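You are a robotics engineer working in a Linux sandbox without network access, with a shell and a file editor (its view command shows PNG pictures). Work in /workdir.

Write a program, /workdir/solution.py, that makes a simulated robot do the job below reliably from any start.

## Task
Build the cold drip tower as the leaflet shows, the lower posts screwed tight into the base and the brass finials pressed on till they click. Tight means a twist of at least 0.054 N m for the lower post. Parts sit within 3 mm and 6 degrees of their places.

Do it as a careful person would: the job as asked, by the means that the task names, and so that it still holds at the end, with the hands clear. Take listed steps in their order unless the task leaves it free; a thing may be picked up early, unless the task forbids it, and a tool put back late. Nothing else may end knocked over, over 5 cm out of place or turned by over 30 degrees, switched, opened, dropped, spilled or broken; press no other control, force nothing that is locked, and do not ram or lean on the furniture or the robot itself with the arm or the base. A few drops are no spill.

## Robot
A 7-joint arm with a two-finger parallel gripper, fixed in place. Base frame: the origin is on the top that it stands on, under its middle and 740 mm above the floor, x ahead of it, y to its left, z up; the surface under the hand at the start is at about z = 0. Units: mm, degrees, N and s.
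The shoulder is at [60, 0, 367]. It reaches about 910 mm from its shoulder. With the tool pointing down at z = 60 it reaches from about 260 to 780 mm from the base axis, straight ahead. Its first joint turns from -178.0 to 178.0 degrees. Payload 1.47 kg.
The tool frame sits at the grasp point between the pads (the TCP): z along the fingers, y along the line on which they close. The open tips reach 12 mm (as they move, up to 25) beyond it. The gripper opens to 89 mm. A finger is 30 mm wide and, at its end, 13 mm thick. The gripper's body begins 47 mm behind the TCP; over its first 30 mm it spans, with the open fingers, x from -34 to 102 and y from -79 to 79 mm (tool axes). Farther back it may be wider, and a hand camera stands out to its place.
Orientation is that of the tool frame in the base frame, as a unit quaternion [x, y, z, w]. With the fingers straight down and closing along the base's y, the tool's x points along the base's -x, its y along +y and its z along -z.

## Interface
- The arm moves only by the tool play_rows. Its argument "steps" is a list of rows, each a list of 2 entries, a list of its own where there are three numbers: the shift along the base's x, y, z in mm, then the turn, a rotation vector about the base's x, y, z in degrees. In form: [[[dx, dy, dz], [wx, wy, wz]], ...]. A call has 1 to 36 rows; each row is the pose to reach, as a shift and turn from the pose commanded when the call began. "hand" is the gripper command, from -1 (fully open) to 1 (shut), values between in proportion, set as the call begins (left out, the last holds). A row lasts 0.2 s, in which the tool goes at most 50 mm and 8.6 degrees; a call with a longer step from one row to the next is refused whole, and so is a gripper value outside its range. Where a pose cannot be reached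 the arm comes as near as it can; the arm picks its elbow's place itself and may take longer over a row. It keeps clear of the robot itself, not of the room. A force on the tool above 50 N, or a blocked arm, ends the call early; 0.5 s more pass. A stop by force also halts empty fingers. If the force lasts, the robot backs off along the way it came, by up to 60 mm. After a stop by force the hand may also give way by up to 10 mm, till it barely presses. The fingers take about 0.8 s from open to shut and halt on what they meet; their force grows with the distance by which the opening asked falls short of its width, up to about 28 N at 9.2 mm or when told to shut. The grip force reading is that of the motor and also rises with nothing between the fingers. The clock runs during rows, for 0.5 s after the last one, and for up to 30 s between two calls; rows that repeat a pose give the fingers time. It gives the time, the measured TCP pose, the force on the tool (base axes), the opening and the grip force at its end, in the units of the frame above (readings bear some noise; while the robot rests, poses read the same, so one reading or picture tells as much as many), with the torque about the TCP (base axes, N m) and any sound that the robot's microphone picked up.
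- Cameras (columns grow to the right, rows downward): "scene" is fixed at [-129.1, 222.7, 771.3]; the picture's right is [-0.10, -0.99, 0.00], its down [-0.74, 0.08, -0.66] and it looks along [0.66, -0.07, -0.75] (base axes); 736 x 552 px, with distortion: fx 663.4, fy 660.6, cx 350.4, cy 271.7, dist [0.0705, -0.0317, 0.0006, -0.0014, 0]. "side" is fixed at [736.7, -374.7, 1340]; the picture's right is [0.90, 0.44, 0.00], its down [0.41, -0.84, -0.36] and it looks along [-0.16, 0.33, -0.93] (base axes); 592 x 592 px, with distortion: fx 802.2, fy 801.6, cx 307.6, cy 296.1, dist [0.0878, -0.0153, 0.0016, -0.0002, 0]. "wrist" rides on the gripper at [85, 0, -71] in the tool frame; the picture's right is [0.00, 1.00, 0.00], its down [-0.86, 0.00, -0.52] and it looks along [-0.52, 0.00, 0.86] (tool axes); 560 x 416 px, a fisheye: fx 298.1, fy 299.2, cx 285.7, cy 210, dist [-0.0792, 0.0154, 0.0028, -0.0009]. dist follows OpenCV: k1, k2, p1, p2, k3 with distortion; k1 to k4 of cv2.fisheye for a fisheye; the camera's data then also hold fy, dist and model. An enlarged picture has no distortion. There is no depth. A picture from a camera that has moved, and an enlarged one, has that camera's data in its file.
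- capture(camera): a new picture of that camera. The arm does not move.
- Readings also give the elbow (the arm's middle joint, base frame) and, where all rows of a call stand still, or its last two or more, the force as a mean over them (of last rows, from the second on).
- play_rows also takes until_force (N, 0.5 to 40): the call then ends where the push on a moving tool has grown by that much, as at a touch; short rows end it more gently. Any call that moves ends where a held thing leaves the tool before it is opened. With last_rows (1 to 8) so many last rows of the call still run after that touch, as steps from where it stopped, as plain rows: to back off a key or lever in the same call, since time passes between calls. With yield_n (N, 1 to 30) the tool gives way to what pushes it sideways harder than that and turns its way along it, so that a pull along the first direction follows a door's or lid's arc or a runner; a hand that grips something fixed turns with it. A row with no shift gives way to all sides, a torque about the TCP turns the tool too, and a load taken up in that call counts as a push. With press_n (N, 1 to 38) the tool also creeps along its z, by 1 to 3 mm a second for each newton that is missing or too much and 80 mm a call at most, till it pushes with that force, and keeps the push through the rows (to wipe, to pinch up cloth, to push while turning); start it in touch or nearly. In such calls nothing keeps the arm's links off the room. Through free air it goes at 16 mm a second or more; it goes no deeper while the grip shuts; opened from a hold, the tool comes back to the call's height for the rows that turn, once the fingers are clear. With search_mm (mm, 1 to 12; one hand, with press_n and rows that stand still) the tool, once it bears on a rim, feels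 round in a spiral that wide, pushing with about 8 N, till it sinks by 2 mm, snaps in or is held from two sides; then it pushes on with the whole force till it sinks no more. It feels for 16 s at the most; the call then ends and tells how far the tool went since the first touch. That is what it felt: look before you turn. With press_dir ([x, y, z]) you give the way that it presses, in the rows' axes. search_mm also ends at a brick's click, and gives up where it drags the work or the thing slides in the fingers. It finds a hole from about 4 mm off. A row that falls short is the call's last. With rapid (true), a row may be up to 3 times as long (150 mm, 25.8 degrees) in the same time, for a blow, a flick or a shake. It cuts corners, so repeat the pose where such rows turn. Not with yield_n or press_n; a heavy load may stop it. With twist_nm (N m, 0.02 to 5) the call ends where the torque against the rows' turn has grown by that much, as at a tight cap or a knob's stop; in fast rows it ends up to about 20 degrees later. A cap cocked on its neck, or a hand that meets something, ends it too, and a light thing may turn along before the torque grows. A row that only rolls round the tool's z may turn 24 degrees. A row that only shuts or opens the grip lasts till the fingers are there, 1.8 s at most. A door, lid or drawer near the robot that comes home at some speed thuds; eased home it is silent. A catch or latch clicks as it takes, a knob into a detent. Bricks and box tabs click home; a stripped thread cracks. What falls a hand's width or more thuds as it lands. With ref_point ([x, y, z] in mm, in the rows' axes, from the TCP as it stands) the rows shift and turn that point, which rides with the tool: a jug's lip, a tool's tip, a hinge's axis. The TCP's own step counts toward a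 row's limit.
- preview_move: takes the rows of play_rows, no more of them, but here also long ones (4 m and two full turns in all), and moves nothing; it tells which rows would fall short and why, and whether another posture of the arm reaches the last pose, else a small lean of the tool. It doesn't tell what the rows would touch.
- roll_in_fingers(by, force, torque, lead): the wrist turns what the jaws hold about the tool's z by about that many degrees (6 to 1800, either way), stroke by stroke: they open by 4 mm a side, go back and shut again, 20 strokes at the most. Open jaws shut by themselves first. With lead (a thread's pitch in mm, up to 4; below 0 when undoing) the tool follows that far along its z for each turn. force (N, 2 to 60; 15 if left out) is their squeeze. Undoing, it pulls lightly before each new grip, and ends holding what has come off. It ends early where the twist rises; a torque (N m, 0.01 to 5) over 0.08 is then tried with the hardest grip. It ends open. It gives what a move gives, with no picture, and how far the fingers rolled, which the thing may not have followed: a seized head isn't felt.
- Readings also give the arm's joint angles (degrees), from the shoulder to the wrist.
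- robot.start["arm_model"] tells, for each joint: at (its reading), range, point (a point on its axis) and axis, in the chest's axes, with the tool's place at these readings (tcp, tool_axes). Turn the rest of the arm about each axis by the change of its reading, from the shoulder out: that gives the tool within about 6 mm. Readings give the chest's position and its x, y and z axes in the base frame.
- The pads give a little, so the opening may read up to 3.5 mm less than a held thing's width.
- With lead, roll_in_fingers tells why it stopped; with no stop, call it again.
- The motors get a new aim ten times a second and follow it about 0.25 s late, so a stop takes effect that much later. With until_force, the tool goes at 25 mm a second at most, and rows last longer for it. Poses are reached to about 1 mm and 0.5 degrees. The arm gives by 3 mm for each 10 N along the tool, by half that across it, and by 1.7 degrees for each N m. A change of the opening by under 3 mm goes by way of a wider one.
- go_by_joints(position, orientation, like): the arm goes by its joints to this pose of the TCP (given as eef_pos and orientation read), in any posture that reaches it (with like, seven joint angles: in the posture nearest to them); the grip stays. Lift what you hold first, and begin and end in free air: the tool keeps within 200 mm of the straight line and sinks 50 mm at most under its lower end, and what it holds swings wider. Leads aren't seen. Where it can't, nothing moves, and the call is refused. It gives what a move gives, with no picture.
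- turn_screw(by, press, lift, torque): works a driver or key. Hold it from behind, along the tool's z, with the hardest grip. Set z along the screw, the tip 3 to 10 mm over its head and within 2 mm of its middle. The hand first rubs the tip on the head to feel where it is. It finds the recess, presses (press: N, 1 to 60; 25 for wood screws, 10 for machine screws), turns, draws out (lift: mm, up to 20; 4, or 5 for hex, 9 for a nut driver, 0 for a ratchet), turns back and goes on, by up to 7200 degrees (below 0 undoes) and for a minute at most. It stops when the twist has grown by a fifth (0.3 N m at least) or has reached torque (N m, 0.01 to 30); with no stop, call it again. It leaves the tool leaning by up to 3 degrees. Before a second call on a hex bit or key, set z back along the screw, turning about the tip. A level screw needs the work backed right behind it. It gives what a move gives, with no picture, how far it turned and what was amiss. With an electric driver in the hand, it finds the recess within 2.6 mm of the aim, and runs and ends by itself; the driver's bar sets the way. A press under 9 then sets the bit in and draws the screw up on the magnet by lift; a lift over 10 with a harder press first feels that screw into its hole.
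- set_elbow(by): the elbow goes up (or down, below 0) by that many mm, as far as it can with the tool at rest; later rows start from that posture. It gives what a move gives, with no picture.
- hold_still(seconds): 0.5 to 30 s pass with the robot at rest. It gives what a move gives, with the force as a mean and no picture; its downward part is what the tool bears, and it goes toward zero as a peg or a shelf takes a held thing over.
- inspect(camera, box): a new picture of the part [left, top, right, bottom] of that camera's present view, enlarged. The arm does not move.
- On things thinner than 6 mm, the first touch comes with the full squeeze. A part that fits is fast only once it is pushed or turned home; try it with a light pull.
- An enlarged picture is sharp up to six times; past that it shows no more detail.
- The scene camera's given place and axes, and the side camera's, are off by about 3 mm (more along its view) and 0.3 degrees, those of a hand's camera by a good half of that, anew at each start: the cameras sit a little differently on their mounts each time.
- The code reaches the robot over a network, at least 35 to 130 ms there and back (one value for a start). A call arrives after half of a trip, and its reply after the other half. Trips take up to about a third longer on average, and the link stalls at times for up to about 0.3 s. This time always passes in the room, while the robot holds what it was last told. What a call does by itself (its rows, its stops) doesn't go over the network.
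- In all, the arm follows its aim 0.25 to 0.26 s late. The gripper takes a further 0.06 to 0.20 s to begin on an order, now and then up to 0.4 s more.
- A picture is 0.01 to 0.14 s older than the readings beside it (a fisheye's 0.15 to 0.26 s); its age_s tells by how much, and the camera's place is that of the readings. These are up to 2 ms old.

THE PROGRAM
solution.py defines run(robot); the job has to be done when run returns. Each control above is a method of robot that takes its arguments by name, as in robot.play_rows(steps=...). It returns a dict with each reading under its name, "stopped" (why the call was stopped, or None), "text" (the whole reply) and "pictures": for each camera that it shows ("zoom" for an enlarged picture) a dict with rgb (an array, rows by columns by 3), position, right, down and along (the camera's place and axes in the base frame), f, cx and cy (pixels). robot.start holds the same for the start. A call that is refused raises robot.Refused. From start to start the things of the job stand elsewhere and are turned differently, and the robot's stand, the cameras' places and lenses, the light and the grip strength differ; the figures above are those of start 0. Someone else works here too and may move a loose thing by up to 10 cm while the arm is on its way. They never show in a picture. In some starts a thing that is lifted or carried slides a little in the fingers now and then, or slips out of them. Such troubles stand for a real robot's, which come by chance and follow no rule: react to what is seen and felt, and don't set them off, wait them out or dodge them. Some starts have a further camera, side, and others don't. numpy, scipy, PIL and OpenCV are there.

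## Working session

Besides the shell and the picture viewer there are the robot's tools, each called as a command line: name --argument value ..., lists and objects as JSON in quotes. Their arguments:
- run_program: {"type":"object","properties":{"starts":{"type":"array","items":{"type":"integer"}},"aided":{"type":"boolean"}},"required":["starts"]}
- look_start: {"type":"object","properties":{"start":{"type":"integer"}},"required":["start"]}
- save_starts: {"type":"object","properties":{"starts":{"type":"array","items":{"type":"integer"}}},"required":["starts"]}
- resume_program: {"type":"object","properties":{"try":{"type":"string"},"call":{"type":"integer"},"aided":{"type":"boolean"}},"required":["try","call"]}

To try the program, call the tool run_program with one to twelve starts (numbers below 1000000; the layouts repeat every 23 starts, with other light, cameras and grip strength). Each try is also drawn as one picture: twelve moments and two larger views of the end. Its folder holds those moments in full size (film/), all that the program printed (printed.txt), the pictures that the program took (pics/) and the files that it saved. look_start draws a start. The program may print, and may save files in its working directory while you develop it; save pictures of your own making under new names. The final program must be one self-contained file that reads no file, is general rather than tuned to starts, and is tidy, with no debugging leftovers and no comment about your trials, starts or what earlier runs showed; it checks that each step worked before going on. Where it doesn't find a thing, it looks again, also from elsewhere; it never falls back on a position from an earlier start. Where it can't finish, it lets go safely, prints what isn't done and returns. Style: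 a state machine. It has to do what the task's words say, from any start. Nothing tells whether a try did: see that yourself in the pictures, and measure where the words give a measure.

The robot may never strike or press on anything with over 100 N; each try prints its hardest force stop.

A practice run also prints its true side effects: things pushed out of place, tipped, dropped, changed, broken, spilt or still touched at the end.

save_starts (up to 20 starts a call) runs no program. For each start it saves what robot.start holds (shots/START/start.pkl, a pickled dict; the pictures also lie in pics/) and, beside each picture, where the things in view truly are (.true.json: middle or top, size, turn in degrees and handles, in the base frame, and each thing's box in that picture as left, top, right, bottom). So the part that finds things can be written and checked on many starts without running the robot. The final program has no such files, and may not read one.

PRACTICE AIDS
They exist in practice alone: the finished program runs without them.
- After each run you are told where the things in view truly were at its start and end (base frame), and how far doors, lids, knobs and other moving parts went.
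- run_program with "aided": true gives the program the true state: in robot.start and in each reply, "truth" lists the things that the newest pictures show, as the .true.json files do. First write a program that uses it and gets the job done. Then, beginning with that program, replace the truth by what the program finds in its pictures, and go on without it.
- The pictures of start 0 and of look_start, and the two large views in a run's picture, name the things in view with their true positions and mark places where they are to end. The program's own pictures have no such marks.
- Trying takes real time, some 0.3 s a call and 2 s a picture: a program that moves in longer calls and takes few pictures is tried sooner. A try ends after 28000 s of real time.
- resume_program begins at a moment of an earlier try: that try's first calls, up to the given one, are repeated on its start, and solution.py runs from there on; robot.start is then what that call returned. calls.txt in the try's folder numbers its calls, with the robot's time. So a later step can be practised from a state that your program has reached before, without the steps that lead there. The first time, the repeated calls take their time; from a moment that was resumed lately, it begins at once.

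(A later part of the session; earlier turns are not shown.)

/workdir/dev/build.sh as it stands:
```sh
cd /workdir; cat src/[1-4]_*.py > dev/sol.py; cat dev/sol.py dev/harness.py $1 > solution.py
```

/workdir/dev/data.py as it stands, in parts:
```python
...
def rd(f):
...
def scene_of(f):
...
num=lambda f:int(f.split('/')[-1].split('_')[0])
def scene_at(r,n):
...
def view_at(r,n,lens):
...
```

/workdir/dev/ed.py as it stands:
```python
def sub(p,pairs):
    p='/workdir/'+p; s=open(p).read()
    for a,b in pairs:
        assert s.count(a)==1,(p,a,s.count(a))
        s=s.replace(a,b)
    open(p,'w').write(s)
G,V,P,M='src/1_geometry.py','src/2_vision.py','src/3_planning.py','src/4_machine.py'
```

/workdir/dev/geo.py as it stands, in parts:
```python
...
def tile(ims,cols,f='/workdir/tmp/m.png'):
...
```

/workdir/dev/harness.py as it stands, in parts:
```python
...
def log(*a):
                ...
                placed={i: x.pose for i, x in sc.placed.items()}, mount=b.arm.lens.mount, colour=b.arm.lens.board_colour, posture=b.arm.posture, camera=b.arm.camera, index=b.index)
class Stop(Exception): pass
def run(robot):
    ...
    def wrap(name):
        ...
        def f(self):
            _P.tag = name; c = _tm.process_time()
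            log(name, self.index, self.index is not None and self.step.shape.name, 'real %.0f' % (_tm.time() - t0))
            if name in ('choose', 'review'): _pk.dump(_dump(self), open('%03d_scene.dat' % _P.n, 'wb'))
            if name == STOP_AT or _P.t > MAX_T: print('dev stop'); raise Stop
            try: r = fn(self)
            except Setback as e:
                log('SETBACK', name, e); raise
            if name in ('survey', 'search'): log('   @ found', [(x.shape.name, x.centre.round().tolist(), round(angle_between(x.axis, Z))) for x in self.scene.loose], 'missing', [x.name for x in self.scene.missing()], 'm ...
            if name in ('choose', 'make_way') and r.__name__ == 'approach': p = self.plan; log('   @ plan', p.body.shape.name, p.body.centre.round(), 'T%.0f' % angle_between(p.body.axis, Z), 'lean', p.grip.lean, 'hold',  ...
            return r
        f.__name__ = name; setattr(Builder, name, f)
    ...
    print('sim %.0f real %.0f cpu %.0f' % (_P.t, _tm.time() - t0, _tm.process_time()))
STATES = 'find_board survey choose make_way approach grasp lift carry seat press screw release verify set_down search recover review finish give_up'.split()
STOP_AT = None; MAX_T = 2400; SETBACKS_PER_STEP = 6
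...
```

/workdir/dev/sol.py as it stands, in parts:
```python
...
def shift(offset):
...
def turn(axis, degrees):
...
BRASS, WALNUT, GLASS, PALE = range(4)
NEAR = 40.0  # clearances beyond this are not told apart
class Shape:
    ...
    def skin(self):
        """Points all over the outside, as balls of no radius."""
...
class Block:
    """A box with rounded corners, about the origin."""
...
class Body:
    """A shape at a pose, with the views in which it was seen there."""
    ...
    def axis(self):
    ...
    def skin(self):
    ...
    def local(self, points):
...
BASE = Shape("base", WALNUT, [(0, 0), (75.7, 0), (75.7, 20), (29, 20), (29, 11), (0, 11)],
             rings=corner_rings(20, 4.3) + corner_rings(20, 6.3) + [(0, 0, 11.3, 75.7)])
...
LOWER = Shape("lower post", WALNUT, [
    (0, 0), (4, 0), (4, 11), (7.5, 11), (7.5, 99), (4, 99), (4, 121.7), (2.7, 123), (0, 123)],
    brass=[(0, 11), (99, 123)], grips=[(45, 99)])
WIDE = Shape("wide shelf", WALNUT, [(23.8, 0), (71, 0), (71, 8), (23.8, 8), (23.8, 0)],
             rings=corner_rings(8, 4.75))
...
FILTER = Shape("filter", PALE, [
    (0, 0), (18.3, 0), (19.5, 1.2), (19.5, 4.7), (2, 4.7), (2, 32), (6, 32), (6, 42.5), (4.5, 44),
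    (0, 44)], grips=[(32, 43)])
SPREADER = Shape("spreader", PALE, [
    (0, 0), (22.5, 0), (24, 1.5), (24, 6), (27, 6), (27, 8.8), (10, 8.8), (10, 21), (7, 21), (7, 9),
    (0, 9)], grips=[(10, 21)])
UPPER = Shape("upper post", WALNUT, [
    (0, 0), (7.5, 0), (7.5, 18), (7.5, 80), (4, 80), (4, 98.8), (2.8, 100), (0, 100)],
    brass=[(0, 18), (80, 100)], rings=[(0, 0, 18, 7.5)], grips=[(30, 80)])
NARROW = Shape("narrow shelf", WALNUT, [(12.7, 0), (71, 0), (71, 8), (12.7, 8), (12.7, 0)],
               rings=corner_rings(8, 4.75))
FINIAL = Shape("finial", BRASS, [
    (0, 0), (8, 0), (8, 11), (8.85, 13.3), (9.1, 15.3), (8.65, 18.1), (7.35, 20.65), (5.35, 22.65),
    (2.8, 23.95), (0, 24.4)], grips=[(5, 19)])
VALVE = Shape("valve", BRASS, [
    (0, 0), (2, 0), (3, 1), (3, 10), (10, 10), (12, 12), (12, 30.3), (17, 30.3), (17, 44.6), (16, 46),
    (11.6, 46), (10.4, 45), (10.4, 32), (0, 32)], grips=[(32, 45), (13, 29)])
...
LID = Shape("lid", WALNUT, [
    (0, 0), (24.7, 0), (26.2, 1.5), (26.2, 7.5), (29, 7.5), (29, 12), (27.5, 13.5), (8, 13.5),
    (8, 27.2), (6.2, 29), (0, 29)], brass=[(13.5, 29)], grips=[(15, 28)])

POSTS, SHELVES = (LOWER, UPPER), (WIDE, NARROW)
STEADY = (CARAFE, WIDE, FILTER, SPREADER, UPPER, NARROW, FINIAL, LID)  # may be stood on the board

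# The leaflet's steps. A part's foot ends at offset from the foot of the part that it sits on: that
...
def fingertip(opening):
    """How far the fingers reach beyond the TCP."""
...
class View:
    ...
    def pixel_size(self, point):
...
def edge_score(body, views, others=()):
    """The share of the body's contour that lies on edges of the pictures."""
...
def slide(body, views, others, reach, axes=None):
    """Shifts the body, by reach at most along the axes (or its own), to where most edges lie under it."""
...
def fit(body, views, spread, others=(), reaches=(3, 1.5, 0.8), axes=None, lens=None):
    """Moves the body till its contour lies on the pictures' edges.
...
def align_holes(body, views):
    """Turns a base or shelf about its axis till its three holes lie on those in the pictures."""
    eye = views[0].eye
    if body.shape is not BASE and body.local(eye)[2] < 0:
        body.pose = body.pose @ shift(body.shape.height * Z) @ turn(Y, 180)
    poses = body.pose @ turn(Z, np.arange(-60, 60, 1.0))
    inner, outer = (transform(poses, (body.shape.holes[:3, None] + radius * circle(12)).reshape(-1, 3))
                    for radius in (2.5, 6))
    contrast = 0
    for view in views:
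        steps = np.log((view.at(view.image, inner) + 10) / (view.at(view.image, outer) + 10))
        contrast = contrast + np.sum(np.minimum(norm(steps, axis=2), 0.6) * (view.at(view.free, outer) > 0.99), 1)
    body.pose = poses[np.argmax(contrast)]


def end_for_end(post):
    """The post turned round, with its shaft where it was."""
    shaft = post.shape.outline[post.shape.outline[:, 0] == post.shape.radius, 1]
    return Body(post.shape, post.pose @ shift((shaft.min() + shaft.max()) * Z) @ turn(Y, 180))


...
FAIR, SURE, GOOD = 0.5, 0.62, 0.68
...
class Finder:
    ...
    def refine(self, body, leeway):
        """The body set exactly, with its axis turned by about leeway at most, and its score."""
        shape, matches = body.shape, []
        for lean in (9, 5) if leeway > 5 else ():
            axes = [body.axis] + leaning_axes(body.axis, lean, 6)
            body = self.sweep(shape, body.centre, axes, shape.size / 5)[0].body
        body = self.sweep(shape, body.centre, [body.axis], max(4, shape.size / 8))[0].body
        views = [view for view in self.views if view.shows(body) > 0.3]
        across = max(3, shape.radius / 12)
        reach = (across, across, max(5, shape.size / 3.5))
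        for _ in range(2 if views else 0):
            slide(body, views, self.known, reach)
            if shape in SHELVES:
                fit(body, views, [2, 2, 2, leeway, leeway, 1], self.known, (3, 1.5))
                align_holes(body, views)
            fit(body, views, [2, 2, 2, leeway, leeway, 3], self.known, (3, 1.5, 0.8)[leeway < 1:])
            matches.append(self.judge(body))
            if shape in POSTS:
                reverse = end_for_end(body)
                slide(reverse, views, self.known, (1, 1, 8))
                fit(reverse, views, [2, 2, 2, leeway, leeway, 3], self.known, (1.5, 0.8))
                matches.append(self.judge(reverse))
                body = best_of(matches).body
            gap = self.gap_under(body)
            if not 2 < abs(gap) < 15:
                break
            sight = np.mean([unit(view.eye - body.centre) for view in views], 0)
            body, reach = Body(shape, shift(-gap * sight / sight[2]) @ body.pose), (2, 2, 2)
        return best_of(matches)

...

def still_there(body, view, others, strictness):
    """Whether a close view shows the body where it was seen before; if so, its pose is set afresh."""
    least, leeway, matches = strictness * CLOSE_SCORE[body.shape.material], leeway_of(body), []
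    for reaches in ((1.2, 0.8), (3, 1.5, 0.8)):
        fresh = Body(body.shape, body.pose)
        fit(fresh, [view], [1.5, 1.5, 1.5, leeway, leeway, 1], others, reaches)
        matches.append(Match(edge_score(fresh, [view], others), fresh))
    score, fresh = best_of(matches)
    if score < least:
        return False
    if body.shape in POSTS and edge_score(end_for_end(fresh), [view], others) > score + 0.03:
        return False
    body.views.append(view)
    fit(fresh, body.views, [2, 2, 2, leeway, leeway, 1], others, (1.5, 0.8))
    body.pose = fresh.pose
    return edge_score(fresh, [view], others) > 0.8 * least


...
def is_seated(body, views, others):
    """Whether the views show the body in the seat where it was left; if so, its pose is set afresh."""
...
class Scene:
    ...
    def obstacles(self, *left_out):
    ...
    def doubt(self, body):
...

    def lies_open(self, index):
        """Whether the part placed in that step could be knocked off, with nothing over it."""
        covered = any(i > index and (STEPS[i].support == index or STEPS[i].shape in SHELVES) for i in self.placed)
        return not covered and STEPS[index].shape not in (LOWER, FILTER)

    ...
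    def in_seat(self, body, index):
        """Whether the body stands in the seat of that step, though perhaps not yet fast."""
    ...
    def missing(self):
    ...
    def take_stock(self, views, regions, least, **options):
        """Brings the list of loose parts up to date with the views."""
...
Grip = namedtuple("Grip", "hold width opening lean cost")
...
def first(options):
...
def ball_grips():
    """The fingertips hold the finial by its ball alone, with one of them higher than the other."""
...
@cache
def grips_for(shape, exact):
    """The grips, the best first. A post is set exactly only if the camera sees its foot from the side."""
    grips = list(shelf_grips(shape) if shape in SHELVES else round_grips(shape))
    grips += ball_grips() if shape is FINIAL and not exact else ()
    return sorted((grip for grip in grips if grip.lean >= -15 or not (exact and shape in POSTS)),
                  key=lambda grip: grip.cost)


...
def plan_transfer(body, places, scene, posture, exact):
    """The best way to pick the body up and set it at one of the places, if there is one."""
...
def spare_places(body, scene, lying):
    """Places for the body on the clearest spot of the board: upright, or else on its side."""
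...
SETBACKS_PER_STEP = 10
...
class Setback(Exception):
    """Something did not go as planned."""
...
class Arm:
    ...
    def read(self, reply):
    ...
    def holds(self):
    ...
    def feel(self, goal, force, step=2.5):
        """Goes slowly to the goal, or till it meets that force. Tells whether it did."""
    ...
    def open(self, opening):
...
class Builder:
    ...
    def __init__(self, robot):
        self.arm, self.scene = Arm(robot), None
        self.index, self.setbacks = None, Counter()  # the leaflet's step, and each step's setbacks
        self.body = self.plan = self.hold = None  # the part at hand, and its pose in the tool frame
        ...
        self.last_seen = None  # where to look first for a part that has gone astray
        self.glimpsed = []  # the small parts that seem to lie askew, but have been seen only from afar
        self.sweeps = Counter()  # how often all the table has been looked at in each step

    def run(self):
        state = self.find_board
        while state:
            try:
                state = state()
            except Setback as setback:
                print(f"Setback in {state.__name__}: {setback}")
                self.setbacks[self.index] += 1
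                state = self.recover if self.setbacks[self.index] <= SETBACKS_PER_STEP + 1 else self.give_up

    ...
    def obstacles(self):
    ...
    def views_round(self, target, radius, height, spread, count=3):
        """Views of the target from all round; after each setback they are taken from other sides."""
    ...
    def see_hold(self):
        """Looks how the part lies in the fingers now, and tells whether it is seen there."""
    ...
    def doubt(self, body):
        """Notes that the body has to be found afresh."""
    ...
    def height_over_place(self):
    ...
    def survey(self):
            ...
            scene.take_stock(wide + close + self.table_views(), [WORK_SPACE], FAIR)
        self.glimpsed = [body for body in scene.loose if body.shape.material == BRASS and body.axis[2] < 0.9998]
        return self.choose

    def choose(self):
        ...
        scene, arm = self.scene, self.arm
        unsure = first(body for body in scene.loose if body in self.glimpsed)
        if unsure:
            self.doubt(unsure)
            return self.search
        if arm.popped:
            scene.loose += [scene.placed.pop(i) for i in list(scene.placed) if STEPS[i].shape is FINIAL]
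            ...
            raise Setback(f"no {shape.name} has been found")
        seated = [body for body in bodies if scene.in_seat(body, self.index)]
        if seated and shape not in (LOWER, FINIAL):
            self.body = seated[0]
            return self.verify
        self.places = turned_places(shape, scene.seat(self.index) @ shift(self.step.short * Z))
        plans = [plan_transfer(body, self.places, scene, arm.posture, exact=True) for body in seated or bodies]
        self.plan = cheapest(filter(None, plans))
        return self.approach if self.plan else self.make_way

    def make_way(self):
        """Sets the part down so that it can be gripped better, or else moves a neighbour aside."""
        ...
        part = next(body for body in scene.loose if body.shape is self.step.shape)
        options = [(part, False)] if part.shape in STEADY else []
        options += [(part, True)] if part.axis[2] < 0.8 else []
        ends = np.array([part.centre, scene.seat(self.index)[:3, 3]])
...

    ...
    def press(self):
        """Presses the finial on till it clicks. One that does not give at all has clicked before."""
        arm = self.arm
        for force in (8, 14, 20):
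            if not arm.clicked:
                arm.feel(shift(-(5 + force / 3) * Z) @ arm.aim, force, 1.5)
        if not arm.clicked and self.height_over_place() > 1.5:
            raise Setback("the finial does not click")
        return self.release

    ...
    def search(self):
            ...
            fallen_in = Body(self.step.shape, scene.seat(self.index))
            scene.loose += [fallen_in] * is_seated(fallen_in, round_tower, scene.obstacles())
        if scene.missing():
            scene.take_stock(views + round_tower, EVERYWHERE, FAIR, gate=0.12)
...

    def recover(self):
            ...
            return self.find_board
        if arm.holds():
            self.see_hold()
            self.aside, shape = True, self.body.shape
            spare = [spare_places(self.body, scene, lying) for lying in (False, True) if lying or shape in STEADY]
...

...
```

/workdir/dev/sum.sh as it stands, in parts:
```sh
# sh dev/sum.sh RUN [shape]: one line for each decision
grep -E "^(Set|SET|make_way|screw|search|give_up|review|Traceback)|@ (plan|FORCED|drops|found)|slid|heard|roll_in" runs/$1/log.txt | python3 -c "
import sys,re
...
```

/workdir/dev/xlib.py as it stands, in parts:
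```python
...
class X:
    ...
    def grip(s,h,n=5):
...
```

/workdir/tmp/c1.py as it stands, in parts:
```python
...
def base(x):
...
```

```bash
cd /workdir && export OMP_NUM_THREADS=1 && cat > tmp/f.py <<'E'
import sys; sys.path.insert(0,'/workdir/dev')
from data import *
r='/workdir/runs/038_start68'
last=None
for f in sorted(glob.glob(r+'/*.pkl'),key=num):
    if 400<num(f)<900:
        d=rd(f); T=[(tuple(np.round(t['centre']).astype(int).tolist()),t['tilt']) for t in d['truth'] or [] if 'finial' in t['name']]
        if T!=last: print(f.split('/')[-1],T)
        last=T
E
python tmp/f.py; sed -n '/^approach 13/,/^review/p' runs/038_start68/log.txt | grep -E "^[a-zS]|@|heard|leant" | cut -c1-170 | head -120
```

```text
403_search.pkl [((246, -331, 24), 0), ((422, -66, 12), 0)]
457_carry.pkl [((438, -326, 261), 1), ((422, -66, 12), 0)]
464_verify.pkl [((438, -325, 229), 0), ((422, -66, 12), 0)]
480_carry.pkl [((438, -325, 229), 0), ((341, -352, 261), 61)]
484_seat.pkl [((440, -326, 229), 1), ((339, -351, 236), 61)]
502_seat.pkl [((441, -325, 229), 2), ((341, -349, 237), 61)]
509_recover.pkl [((446, -327, 230), 5), ((339, -349, 231), 61)]
515_carry.pkl [((437, -326, 230), 0), ((247, -334, 58), 60)]
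524_search.pkl [((437, -326, 230), 0), ((242, -338, 21), 86)]
545_verify.pkl [((437, -326, 229), 0), ((242, -338, 21), 86)]
562_carry.pkl [((437, -326, 229), 0), ((351, -356, 260), 53)]
572_search.pkl [((437, -326, 229), 0), ((358, -349, 225), 86)]
595_carry.pkl [((437, -326, 229), 0), ((340, -354, 258), 178)]
599_seat.pkl [((437, -326, 229), 0), ((340, -353, 240), 178)]
617_seat.pkl [((437, -326, 229), 0), ((342, -354, 240), 178)]
635_seat.pkl [((437, -326, 229), 0), ((341, -352, 240), 178)]
653_seat.pkl [((437, -326, 229), 0), ((340, -352, 240), 178)]
665_recover.pkl [((437, -326, 229), 0), ((342, -353, 240), 178)]
670_carry.pkl [((437, -326, 229), 0), ((244, -333, 56), 177)]
679_search.pkl [((437, -326, 229), 0), ((244, -333, 24), 180)]
702_carry.pkl [((437, -326, 229), 0), ((340, -353, 259), 179)]
706_seat.pkl [((437, -326, 229), 0), ((340, -353, 240), 179)]
724_seat.pkl [((437, -326, 229), 0), ((341, -352, 240), 179)]
742_seat.pkl [((438, -326, 229), 0), ((341, -351, 240), 179)]
760_seat.pkl [((437, -326, 229), 0), ((341, -349, 240), 179)]
772_recover.pkl [((439, -326, 229), 1), ((342, -350, 240), 180)]
777_carry.pkl [((438, -326, 229), 0), ((246, -329, 54), 179)]
786_search.pkl [((438, -326, 229), 0), ((246, -329, 24), 180)]
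856_carry.pkl [((438, -326, 229), 0), ((246, -332, 56), 86)]
865_search.pkl [((438, -326, 229), 0), ((245, -330, 21), 86)]
889_carry.pkl [((438, -326, 229), 0), ((411, -422, 262), 0)]
896_verify.pkl [((438, -326, 229), 0), ((412, -423, 229), 0)]
approach 13 finial real 2626
   @ still_there finial True 0.41 [ 0.3 -1.4  2.3  0.8 -0.9 -1.3] [421.9 -63.4  13.1]
   @ still_there finial True 0.58 [  3.   -1.8  -0.3   1.6  -7.  -11.2] [422.1 -65.1  12.3]
grasp 13 finial real 2669
lift 13 finial real 2681
carry 13 finial real 2687
   @ find_held finial 0.88 [ 0.8  1.7  0.6  0.   0.  -0. ] 2.0s
seat 13 finial real 2711
   @ find_held finial 0.79 [-0.  -0.7 -0.   0.  -0.  -0. ] 2.1s
   @ find_held finial 0.79 [-0.2  0.3 -0.1  0.   0.  -0. ] 2.1s
press 13 finial real 2832
   505 1288 play_rows {'steps': 6, 'until_force': 8} [347.1, -334.2, 253.9] o 18.0 F [-0.8, 0.4, 1.6] q [-30, 8, 7, 134, -67, 71, -40] heard: pop ; stopped in row 6: the 
SETBACK press the finial does not click
recover 13 finial real 2853
   @ find_held finial 0.84 [-0.2 -1.9 -0.1 -0.  -0.   0. ] 2.1s
lift 13 finial real 2864
carry 13 finial real 2875
   @ find_held finial 0.50 [-0.5 -1.5 -0.4  0.   0.  -0. ] 1.9s
set_down 13 finial real 2910
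search 13 finial real 2924
   @ found [('lid', [681.0, -443.0, 25.0], 0), ('valve', [676.0, -341.0, 34.0], 0), ('finial', [728.0, -494.0, 23.0], 0), ('water glass', [303.0, -41.0, 41.0], 90), ('fin
choose 13 finial real 2945
   @ plan finial [ 438. -325.  229.] T0 lean 0 hold [-0. -0. 30.] cost 1.3 cpu 2.1
approach 12 finial real 2947
   @ still_there finial True 0.84 [-0.1 -0.8  2.2 -0.  -0.   0. ] [ 437.4 -326.   231. ]
   @ still_there finial True 0.84 [-0.2  0.2 -0.8 -0.  -0.  -0. ] [ 437.2 -325.8  230.2]
grasp 12 finial real 2961
press 12 finial real 2968
   540 1362 play_rows {'steps': 6, 'until_force': 8} [437.6, -326.1, 246.4] o 17.6 F [-0.1, 0.8, 0.1] q [-47, 11, 6, 118, -2, 51, -10] heard: snap ; stopped in row 6: the
release 12 finial real 2973
verify 12 finial real 2978
   @ is_seated finial True 0.85 [-0.6  0.1  0.8 -0.1 -0.2  0. ] [ 437.1 -325.7  228.5]
choose 12 finial real 2981
   @ plan finial [ 242. -338.   21.] T86 lean 30 hold [ 1.  0. 32.] cost 6.0 cpu 53.9
approach 13 finial real 3046
   @ still_there finial True 0.73 [-0.1 -0.  -1.1 -0.5  0.1  1.3] [ 241.7 -337.9   20.5]
   @ still_there finial True 0.89 [0.1 0.  0.2 0.3 0.  0.1] [ 241.8 -337.8   20.6]
grasp 13 finial real 3076
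lift 13 finial real 3085
carry 13 finial real 3096
   @ find_held finial 0.48 [ 11.4   0.1 -21.   -0.    0.    0.1] 1.8s
SETBACK carry the finial cannot be brought to its place as it is held
recover 13 finial real 3115
   @ find_held finial 0.55 [0.1 0.6 0.  0.  0.1 0. ] 1.6s
search 13 finial real 3135
   @ is_seated finial True 0.79 [ 0.5 -0.2  0.1  0.  -0.   0. ] [ 437.6 -325.9  228.6]
   @ is_seated narrow shelf True 0.81 [-1.1  0.3  0.5  0.   0.1  0.2] [ 396.1 -367.   211.8]
   @ found [('lid', [681.0, -443.0, 25.0], 0), ('valve', [676.0, -341.0, 34.0], 0), ('finial', [728.0, -494.0, 23.0], 0), ('water glass', [303.0, -41.0, 41.0], 90), ('fin
choose 13 finial real 3167
   @ plan finial [ 360. -351.  223.] T92 lean 90 hold [-21.  -0.  22.] cost 7.7 cpu 21.3
approach 13 finial real 3191
   @ still_there finial True 0.55 [ 0.1  0.3  0.2  1.   1.2 -0.4] [ 359.8 -351.   222.9]
   @ still_there finial True 0.54 [0.1 0.  0.  0.5 0.4 0.3] [ 359.9 -350.9  222.8]
grasp 13 finial real 3221
lift 13 finial real 3228
carry 13 finial real 3232
   @ find_held finial 0.89 [-1.   0.2 -1.  -0.  -0.  -0. ] 0.1s
seat 13 finial real 3250
   @ find_held finial 0.91 [ 0.1 -0.9  0.1 -0.  -0.  -0. ] 0.1s
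   @ find_held finial 0.89 [-0.8  0.5 -0.8 -0.  -0.  -0. ] 0.1s
   @ find_held finial 0.90 [ 0. -0.  0. -0. -0. -0.] 0.0s
   @ find_held finial 0.91 [ 0.1 -0.3  0.1 -0.  -0.  -0. ] 0.1s
SETBACK seat the finial does not go into its seat
recover 13 finial real 3444
   @ find_held finial 0.85 [ 0.   0.2  0.   0.   0.  -0. ] 1.8s
lift 13 finial real 3453
carry 13 finial real 3464
   @ find_held finial 0.91 [ 0.1 -0.7  0.1 -0.  -0.  -0. ] 0.1s
set_down 13 finial real 3519
search 13 finial real 3532
   @ found [('lid', [681.0, -443.0, 25.0], 0), ('valve', [676.0, -341.0, 34.0], 0), ('finial', [728.0, -494.0, 23.0], 0), ('water glass', [303.0, -41.0, 41.0], 90), ('fin
choose 13 finial real 3554
   @ plan finial [ 244. -333.   26.] T0 lean 0 hold [ 0.  0. 29.] cost 1.8 cpu 39.9
approach 13 finial real 3597
   @ still_there finial True 0.36 [ 0.   0.   0.2 -0.  -0.  -0. ] [ 243.6 -332.8   26.5]
   @ still_there finial True 0.41 [ 0.1  0.2  0.2 -0.  -0.   0. ] [ 243.7 -332.7   26.8]
grasp 13 finial real 3623
lift 13 finial real 3626
carry 13 finial real 3631
   @ find_held finial 0.91 [-0.3 -0.6 -0.3 -0.  -0.   0. ] 0.0s
seat 13 finial real 3646
   @ find_held finial 0.93 [-0.3  1.  -0.3 -0.  -0.  -0. ] 0.1s
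   @ find_held finial 0.93 [ 0.1 -0.2  0.1  0.  -0.   0. ] 0.0s
   @ find_held finial 0.93 [-1.  -0.5 -0.9 -0.  -0.   0. ] 0.0s
   @ find_held finial 0.93 [-0.3 -0.5 -0.3  0.  -0.1  0. ] 0.0s
SETBACK seat the finial does not go into its seat
recover 13 finial real 3874
   @ find_held finial 0.93 [-0.4  0.4 -0.4 -0.  -0.1  0. ] 0.1s
lift 13 finial real 3881
carry 13 finial real 3885
   @ find_held finial 0.92 [-0.  -0.5 -0.  -0.  -0.1  0. ] 0.0s
set_down 13 finial real 3903
search 13 finial real 3913
   @ found [('lid', [681.0, -443.0, 25.0], 0), ('valve', [676.0, -341.0, 34.0], 0), ('finial', [728.0, -494.0, 23.0], 0), ('water glass', [303.0, -41.0, 41.0], 90), ('fin
choose 13 finial real 3936
   @ plan finial [ 728. -494.   23.] T0 lean 45 hold [-17.  -0.  30.] cost 12.0 cpu 25.0
approach 13 finial real 3961
   @ still_there finial True 0.78 [-0.1 -0.1  0.   0.  -0.  -0. ] [ 728.4 -494.1   23.4]
   @ still_there finial True 0.83 [-0.1 -0.1  0.1  0.  -0.  -0. ] [ 728.3 -494.2   23.5]
grasp 13 finial real 3991
lift 13 finial real 3996
carry 13 finial real 4001
   806 1869 play_rows {'steps': 22} [546.9, -463.5, 270.3] o 0.1 F [-1.5, -1.5, 0.9] q [-1, 47, -66, 101, 98, 64, -101] heard: thud ; stopped in row 11: the held thing le
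SETBACK carry the part left the fingers
recover 13 finial real 4034
search 13 finial real 4035
   @ found [('lid', [680.0, -443.0, 25.0], 0), ('valve', [675.0, -341.0, 35.0], 0), ('water glass', [303.0, -41.0, 41.0], 90), ('finial', [245.0, -329.0, 23.0], 180), ('f
choose 13 finial real 4056
   @ plan finial [ 575. -474.   20.] T86 lean 90 hold [-21.   0.  22.] cost 8.5 cpu 12.0
approach 13 finial real 4068
   @ still_there finial True 0.72 [ 0.   0.1  0.1  0.1  0.2 -0.2] [ 575.  -474.4   20.1]
   @ still_there finial True 0.78 [-0.  -0.  -0.   0.1  0.2  0.3] [ 575.  -474.4   20.1]
grasp 13 finial real 4086
lift 13 finial real 4092
carry 13 finial real 4096
   @ find_held finial 0.97 [-0.6 -0.1 -0.6 -0.  -0.   0. ] 0.1s
seat 13 finial real 4113
   835 1935 play_rows {'steps': 8, 'until_force': 4} [330.1, -370.9, 238.0] o 17.6 F [0.3, 0.4, 1.8] q [-107, 66, 42, 80, 27, 107, -129] heard: snap ; stopped in row 8: t
press 13 finial real 4120
release 13 finial real 4120
```

```bash
cd /workdir && export OMP_NUM_THREADS=1 && cat > tmp/g.py <<'E'
import sys; sys.path.insert(0,'/workdir/dev')
from data import *
r='/workdir/runs/038_start68'; ims=[]
sc,lens,d=scene_at(r,500)
F=[f for f in sorted(glob.glob(r+'/*.pkl'),key=num) if 440<num(f)<900 and ('approach' in f or 'carry' in f)]
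for f in F[:30]:
    x=rd(f); im=cv2.resize(x['pic']['rgb'][...,::-1].copy(),(250,250),interpolation=cv2.INTER_AREA)
    cv2.putText(im,f.split('/')[-1][:-4],(4,16),0,.55,(0,255,255),1); ims.append(im)
tile(ims,6)
E
python tmp/g.py
```

```text
(no output)
```

View /workdir/tmp/m.png

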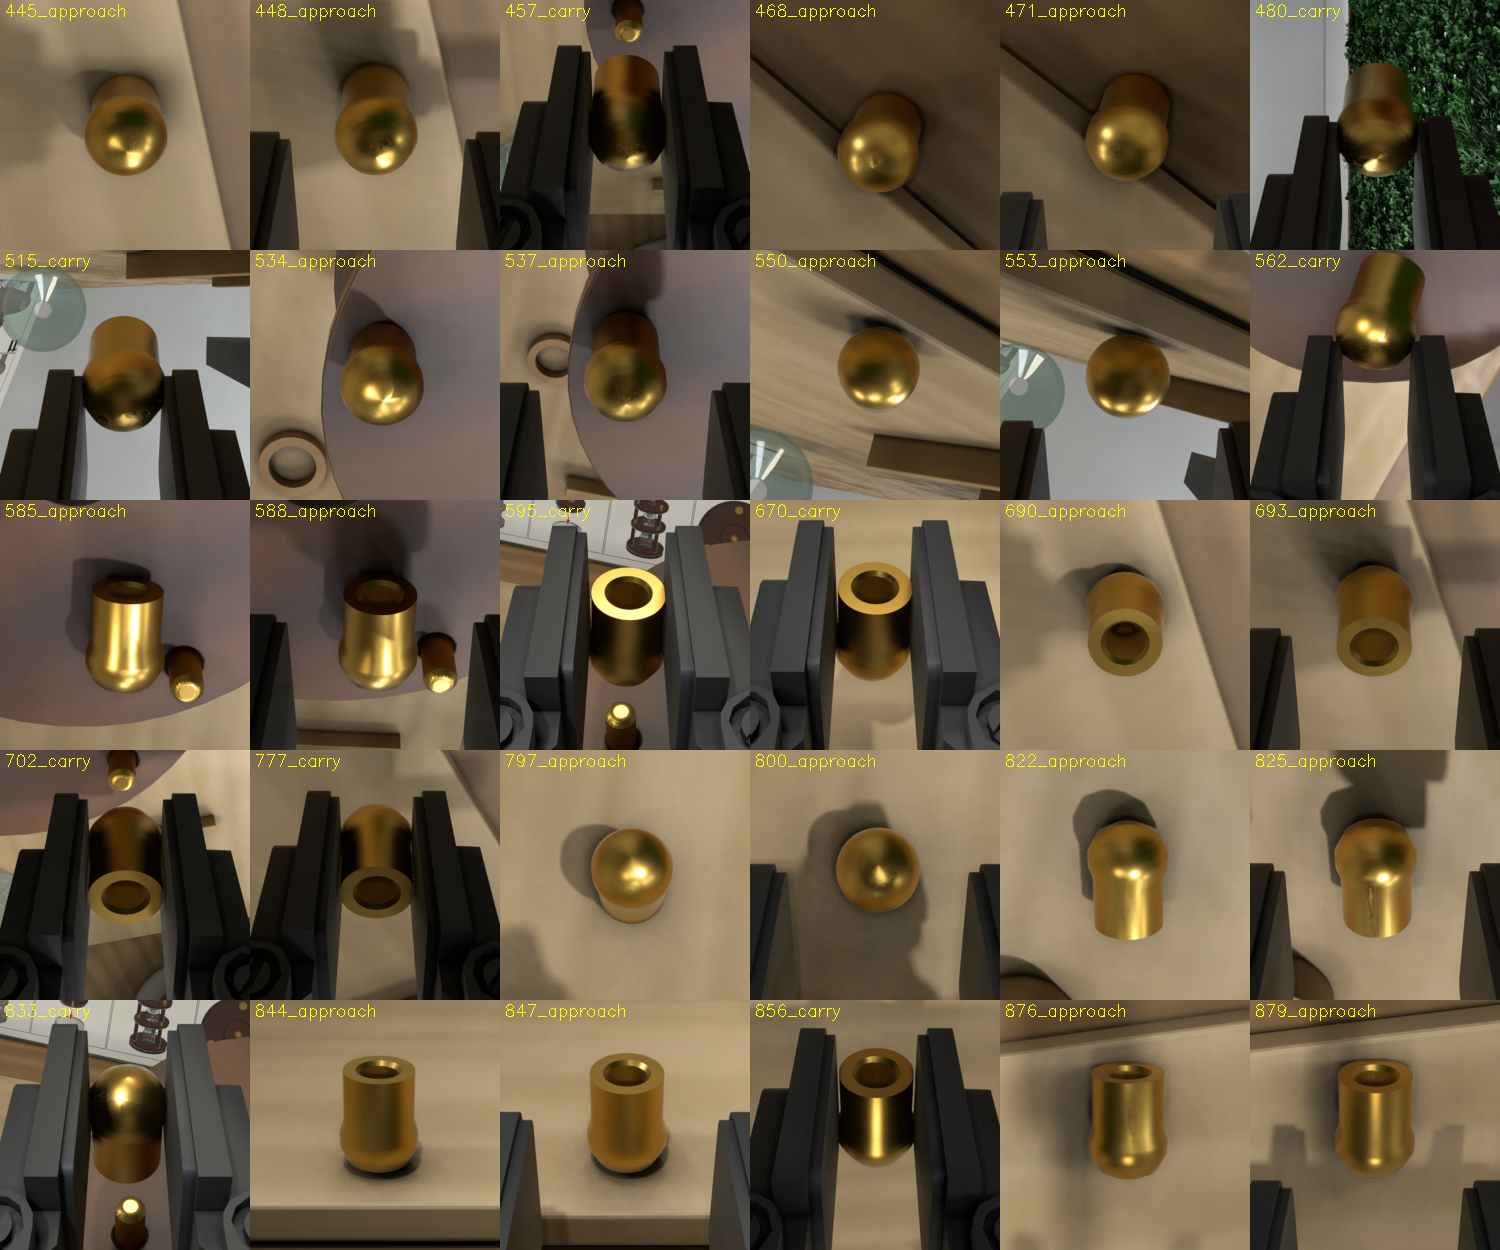

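```bash
cd /workdir && rm -rf tmp/src_038 && cp -r src tmp/src_038 && python3 - <<'E'
import sys; sys.path.insert(0,'dev')
from ed import *
sub(G,[("""    (2.8, 23.95), (0, 24.4)], grips=[(5, 19)])""","""    (2.8, 23.95), (0, 24.4)], rings=[(0, 0, 0, 5.2)], grips=[(5, 19)])"""),
("""POSTS, SHELVES = (LOWER, UPPER), (WIDE, NARROW)
""","""POSTS, SHELVES = (LOWER, UPPER), (WIDE, NARROW)
STUBBY = (FILTER, SPREADER, FINIAL, VALVE, LID)  # may be held by their two ends
""")])
sub(V,[("""    eye = views[0].eye
    if body.shape is not BASE and body.local(eye)[2] < 0:
""","""    if body.axis[2] < 0:
"""),
('''def end_for_end(post):
    """The post turned round, with its shaft where it was."""
    shaft = post.shape.outline[post.shape.outline[:, 0] == post.shape.radius, 1]
    return Body(post.shape, post.pose @ shift((shaft.min() + shaft.max()) * Z) @ turn(Y, 180))
''','''def end_for_end(body):
    """The post or finial turned round, with its shaft where it was."""
    shaft = body.shape.outline[body.shape.outline[:, 0] == body.shape.radius, 1]
    span = shaft.min() + shaft.max() if body.shape in POSTS else body.shape.height
    return Body(body.shape, body.pose @ shift(span * Z) @ turn(Y, 180))
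'''),
("""            if shape in POSTS:
                reverse = end_for_end(body)
                slide(reverse, views, self.known, (1, 1, 8))
""","""            if shape in POSTS or shape is FINIAL and leeway > 1:
                reverse = end_for_end(body)
                slide(reverse, views, self.known, (1, 1, shape.height / 14))
"""),
("""    if body.shape in POSTS and edge_score(end_for_end(fresh), [view], others) > score + 0.03:
        return False
""","""    if body.shape in (*POSTS, FINIAL):
        reverse = end_for_end(fresh)
        fit(reverse, [view], [1, 1, 1, leeway, leeway, 1], others, (1.2, 0.8))
        if edge_score(reverse, [view], others) > score + 0.03:
            return False
"""),
("""    def lies_open(self, index):""",'''    def trim_cloth(self, body):
        """Takes the cloth to be thin round the body, which has been seen lying there."""
        for ball in self.cloth:
            room = norm(body.skin[:, :3] - ball.centre, axis=1).min() - 24
            ball.shape = Block((0, 0, 0), np.clip(room, -NEAR, ball.shape.rounding))

    def lies_open(self, index):''')])
sub(P,[('''@cache
def grips_for(''','''def end_grips(shape):
    """The pads lie on the two ends of a part that is on its side."""
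    for depth, aside in itertools.product((6, 3), (0, -9, 9)):
        tool = shift(shape.height / 2 * Z) @ turn(X, 90) @ shift([-aside, 0, depth - fingertip(shape.height)])
        yield Grip(inv(tool), shape.height, shape.height + 11, 90, 5 + 6 / depth + abs(aside) / 18)


@cache
def grips_for('''),
("""    grips += ball_grips() if shape is FINIAL and not exact else ()
""","""    if not exact:
        grips += ball_grips() if shape is FINIAL else ()
        grips += end_grips(shape) if shape in STUBBY else ()
""")])
sub(M,[("""        self.glimpsed = []  # the small parts that seem to lie askew, but have been seen only from afar
""",""),
("""            except Setback as setback:
                print(f"Setback in {state.__name__}: {setback}")
""","""            except Exception as setback:
                print(f"Setback in {state.__name__}: {setback}")
"""),
("""        self.glimpsed = [body for body in scene.loose if body.shape.material == BRASS and body.axis[2] < 0.9998]
""",""),
("""        unsure = first(body for body in scene.loose if body in self.glimpsed)
        if unsure:
            self.doubt(unsure)
            return self.search
""",""),
("""        seated = [body for body in bodies if scene.in_seat(body, self.index)]
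        if seated and shape not in (LOWER, FINIAL):
            self.body = seated[0]
            return self.verify
""","""        seated = [body for body in bodies if scene.in_seat(body, self.index)]
        if seated and shape not in (LOWER, FINIAL):
            self.body = seated[0]
            return self.verify
        self.body = first(body for body in bodies if only_glimpsed(body))
        if self.body and not seated and self.setbacks[self.index] < SETBACKS_PER_STEP / 2:
            return self.examine
"""),
('''    def make_way(self):''','''    def examine(self):
        """Finds a small part afresh from close by, to tell which way it points."""
        body, scene = self.body, self.scene
        views = self.views_round(body.centre, body.shape.size + 30, 200, 130)
        self.doubt(body)
        spot = scene.base.local(body.centre)
        scene.take_stock(views, [np.array([spot - 24, spot + 24])], FAIR, gate=0.12)
        if body.shape in scene.missing():
            raise Setback(f"the {body.shape.name} is not where it was seen")
        return self.choose

    def make_way(self):'''),
("""        options = [(part, False)] if part.shape in STEADY else []
""","""        scene.trim_cloth(part)
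        options = [(part, False)] if part.shape in STEADY else []
"""),
('''        """Presses the finial on till it clicks. One that does not give at all has clicked before."""
        arm = self.arm
        for force in (8, 14, 20):
            if not arm.clicked:
                arm.feel(shift(-(5 + force / 3) * Z) @ arm.aim, force, 1.5)
        if not arm.clicked and self.height_over_place() > 1.5:
            raise Setback("the finial does not click")
''','''        """Presses the finial on till it clicks. One that was found on its pin may have clicked before."""
        arm, found_on_pin = self.arm, self.scene.in_seat(self.body, self.index)
        for force in (8,) if found_on_pin else (8, 11):
            if not arm.clicked:
                arm.feel(shift(-(5 + force / 3) * Z) @ arm.aim, force, 1.5)
        if not arm.clicked and not found_on_pin:
            raise Setback("the finial does not click")
'''),
("""            scene.loose += [fallen_in] * is_seated(fallen_in, round_tower, scene.obstacles())
""","""            if is_seated(fallen_in, round_tower, scene.obstacles()):
                scene.loose.append(fallen_in)
"""),
("""        if arm.holds():
            self.see_hold()
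""","""        if arm.holds() and not self.aside and self.body.shape is FINIAL and (
                arm.clicked or scene.in_seat(self.body, self.index)):
            return self.release
        if arm.holds():
            self.see_hold()
""")])
sub(V,[('''def still_there(''','''def only_glimpsed(body):
    """Whether the body is of shiny brass and seems to lie askew, but has been seen only from afar."""
    return (body.shape.material == BRASS and body.axis[2] < 0.9998
            and all(view.pixel_size(body.centre) > 0.3 for view in body.views))


def still_there(''')])
sub('dev/harness.py',[("class Stop(Exception)","class Stop(BaseException)"),
("""                log('SETBACK', name, e); raise
""","""                log('SETBACK', name, e); raise
            except Exception:
                log('SETBACK BUG', _tb.format_exc()); raise
"""),("choose make_way","choose examine make_way"),("name in ('survey', 'search')","name in ('survey', 'search', 'examine')")])
E
sed -i 's/make_way|screw/make_way|examine|screw/' dev/sum.sh
sh dev/build.sh; export OMP_NUM_THREADS=1; cat > tmp/e.py <<'E'
import sys; sys.path.insert(0,'/workdir/dev')
from data import *
for f,shape in (('038_start61/505',VALVE),('038_start65/449',FINIAL),('038_start65/406',FINIAL)):
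    sc,lens,d=scene_of('/workdir/runs/'+f+'_scene.dat'); b=[b for b in sc.loose if b.shape is shape][0]
    sc.trim_cloth(b)
    for lying in (False,True):
        if lying or shape in STEADY:
            t=time.process_time(); p=plan_transfer(b,spare_places(b,sc,lying),sc,d['posture'],False)
            print(f,lying,p and (round(p.cost,1),p.grip.lean,p.grip.width,p.hold[:3,3].round(),p.hover.posture.round()),'%.1f'%(time.process_time()-t))
r='/workdir/runs/038_start68'
sc,lens,d=scene_at(r,500)
for n in (403,524,464,468,471):
    v,x=view_at(r,n,lens); print(n,v.size,v.focal,[round(v.pixel_size(np.array(t['centre'])),2) for t in x['truth'] if 'finial' in t['name']])
E
python tmp/e.py
```

```text
038_start61/505 True (np.float64(10.3), -165, np.float64(34.0), array([  9.,  -0., -12.]), array([ 40.,  49., -10.,  86.,  -1.,  27.,  19.])) 14.8
038_start65/449 False None 3.6
038_start65/449 True (np.float64(11.0), 90, np.float64(24.4), array([ -0., -12.,  22.]), array([  9.,  45., -49., 102.,  48.,  55., 154.])) 12.7
038_start65/406 False None 5.5
038_start65/406 True (np.float64(10.9), 90, np.float64(24.4), array([ -0., -12.,  22.]), array([  8.,  44., -48., 102.,  47.,  55., 154.])) 13.9
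403 (560, 560) 638.3 [np.float64(0.62), np.float64(0.43)]
524 (560, 560) 666.6 [np.float64(0.44), np.float64(0.62)]
464 (560, 560) 2039.4 [np.float64(0.1), np.float64(0.24)]
468 (560, 560) 1992.1 [np.float64(0.08), np.float64(0.1)]
471 (560, 560) 1431.7 [np.float64(0.07), np.float64(0.1)]
```

```bash
cd /workdir && python3 - <<'E'
import sys,re; sys.path.insert(0,'dev')
from ed import *
sub(V,[("np.clip(room, -NEAR, ball.shape.rounding)","np.clip(room, 0, ball.shape.rounding)")])
s=open('dev/h_drop.py').read()
s=re.sub(r"DROPS = .*\nPOPS = .*\n","DROPS = {69: [12, 13, 15], 70: [6, 12, 14], 71: [13, 14, 17], 72: [11, 12, 15], 73: [1, 13, 14], 74: [8, 12, 13], 75: [0, 14, 15], 76: [5, 13, 7]}\nPOPS = {69: 15, 71: 15, 74: 17}\n",s)
open('dev/h_drop.py','w').write(s)
E
sh dev/build.sh dev/h_drop.py; export OMP_NUM_THREADS=1; timeout 500 python dev/mock.py 3 2>&1 | tail -5
```

```text
    SETBACK examine finial the finial is not where it was seen
The tower is built.
3 cara L0 c0.4; lowe L0 c0.2; lowe L0 c0.3; lowe L0 c0.6; wide L0 c0.8; grou L0 c0.4; filt L0 c3.9; spre L0 c2.1; uppe L0 c0.2; uppe L0 c0.4; uppe L0 c0.6; narr L-45 c4.8; fini L0 c1.7; fini L0 c2.7; fini L0 c2.9; valv L0 c2.8; wate L45 c6.9; lid L15 c2.7;  | arm gaps {16: (29, 'approach', 'rows', 'narrow shelf')} | placed 18 sim 838 calls 269 pics 91 cpu 174
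```

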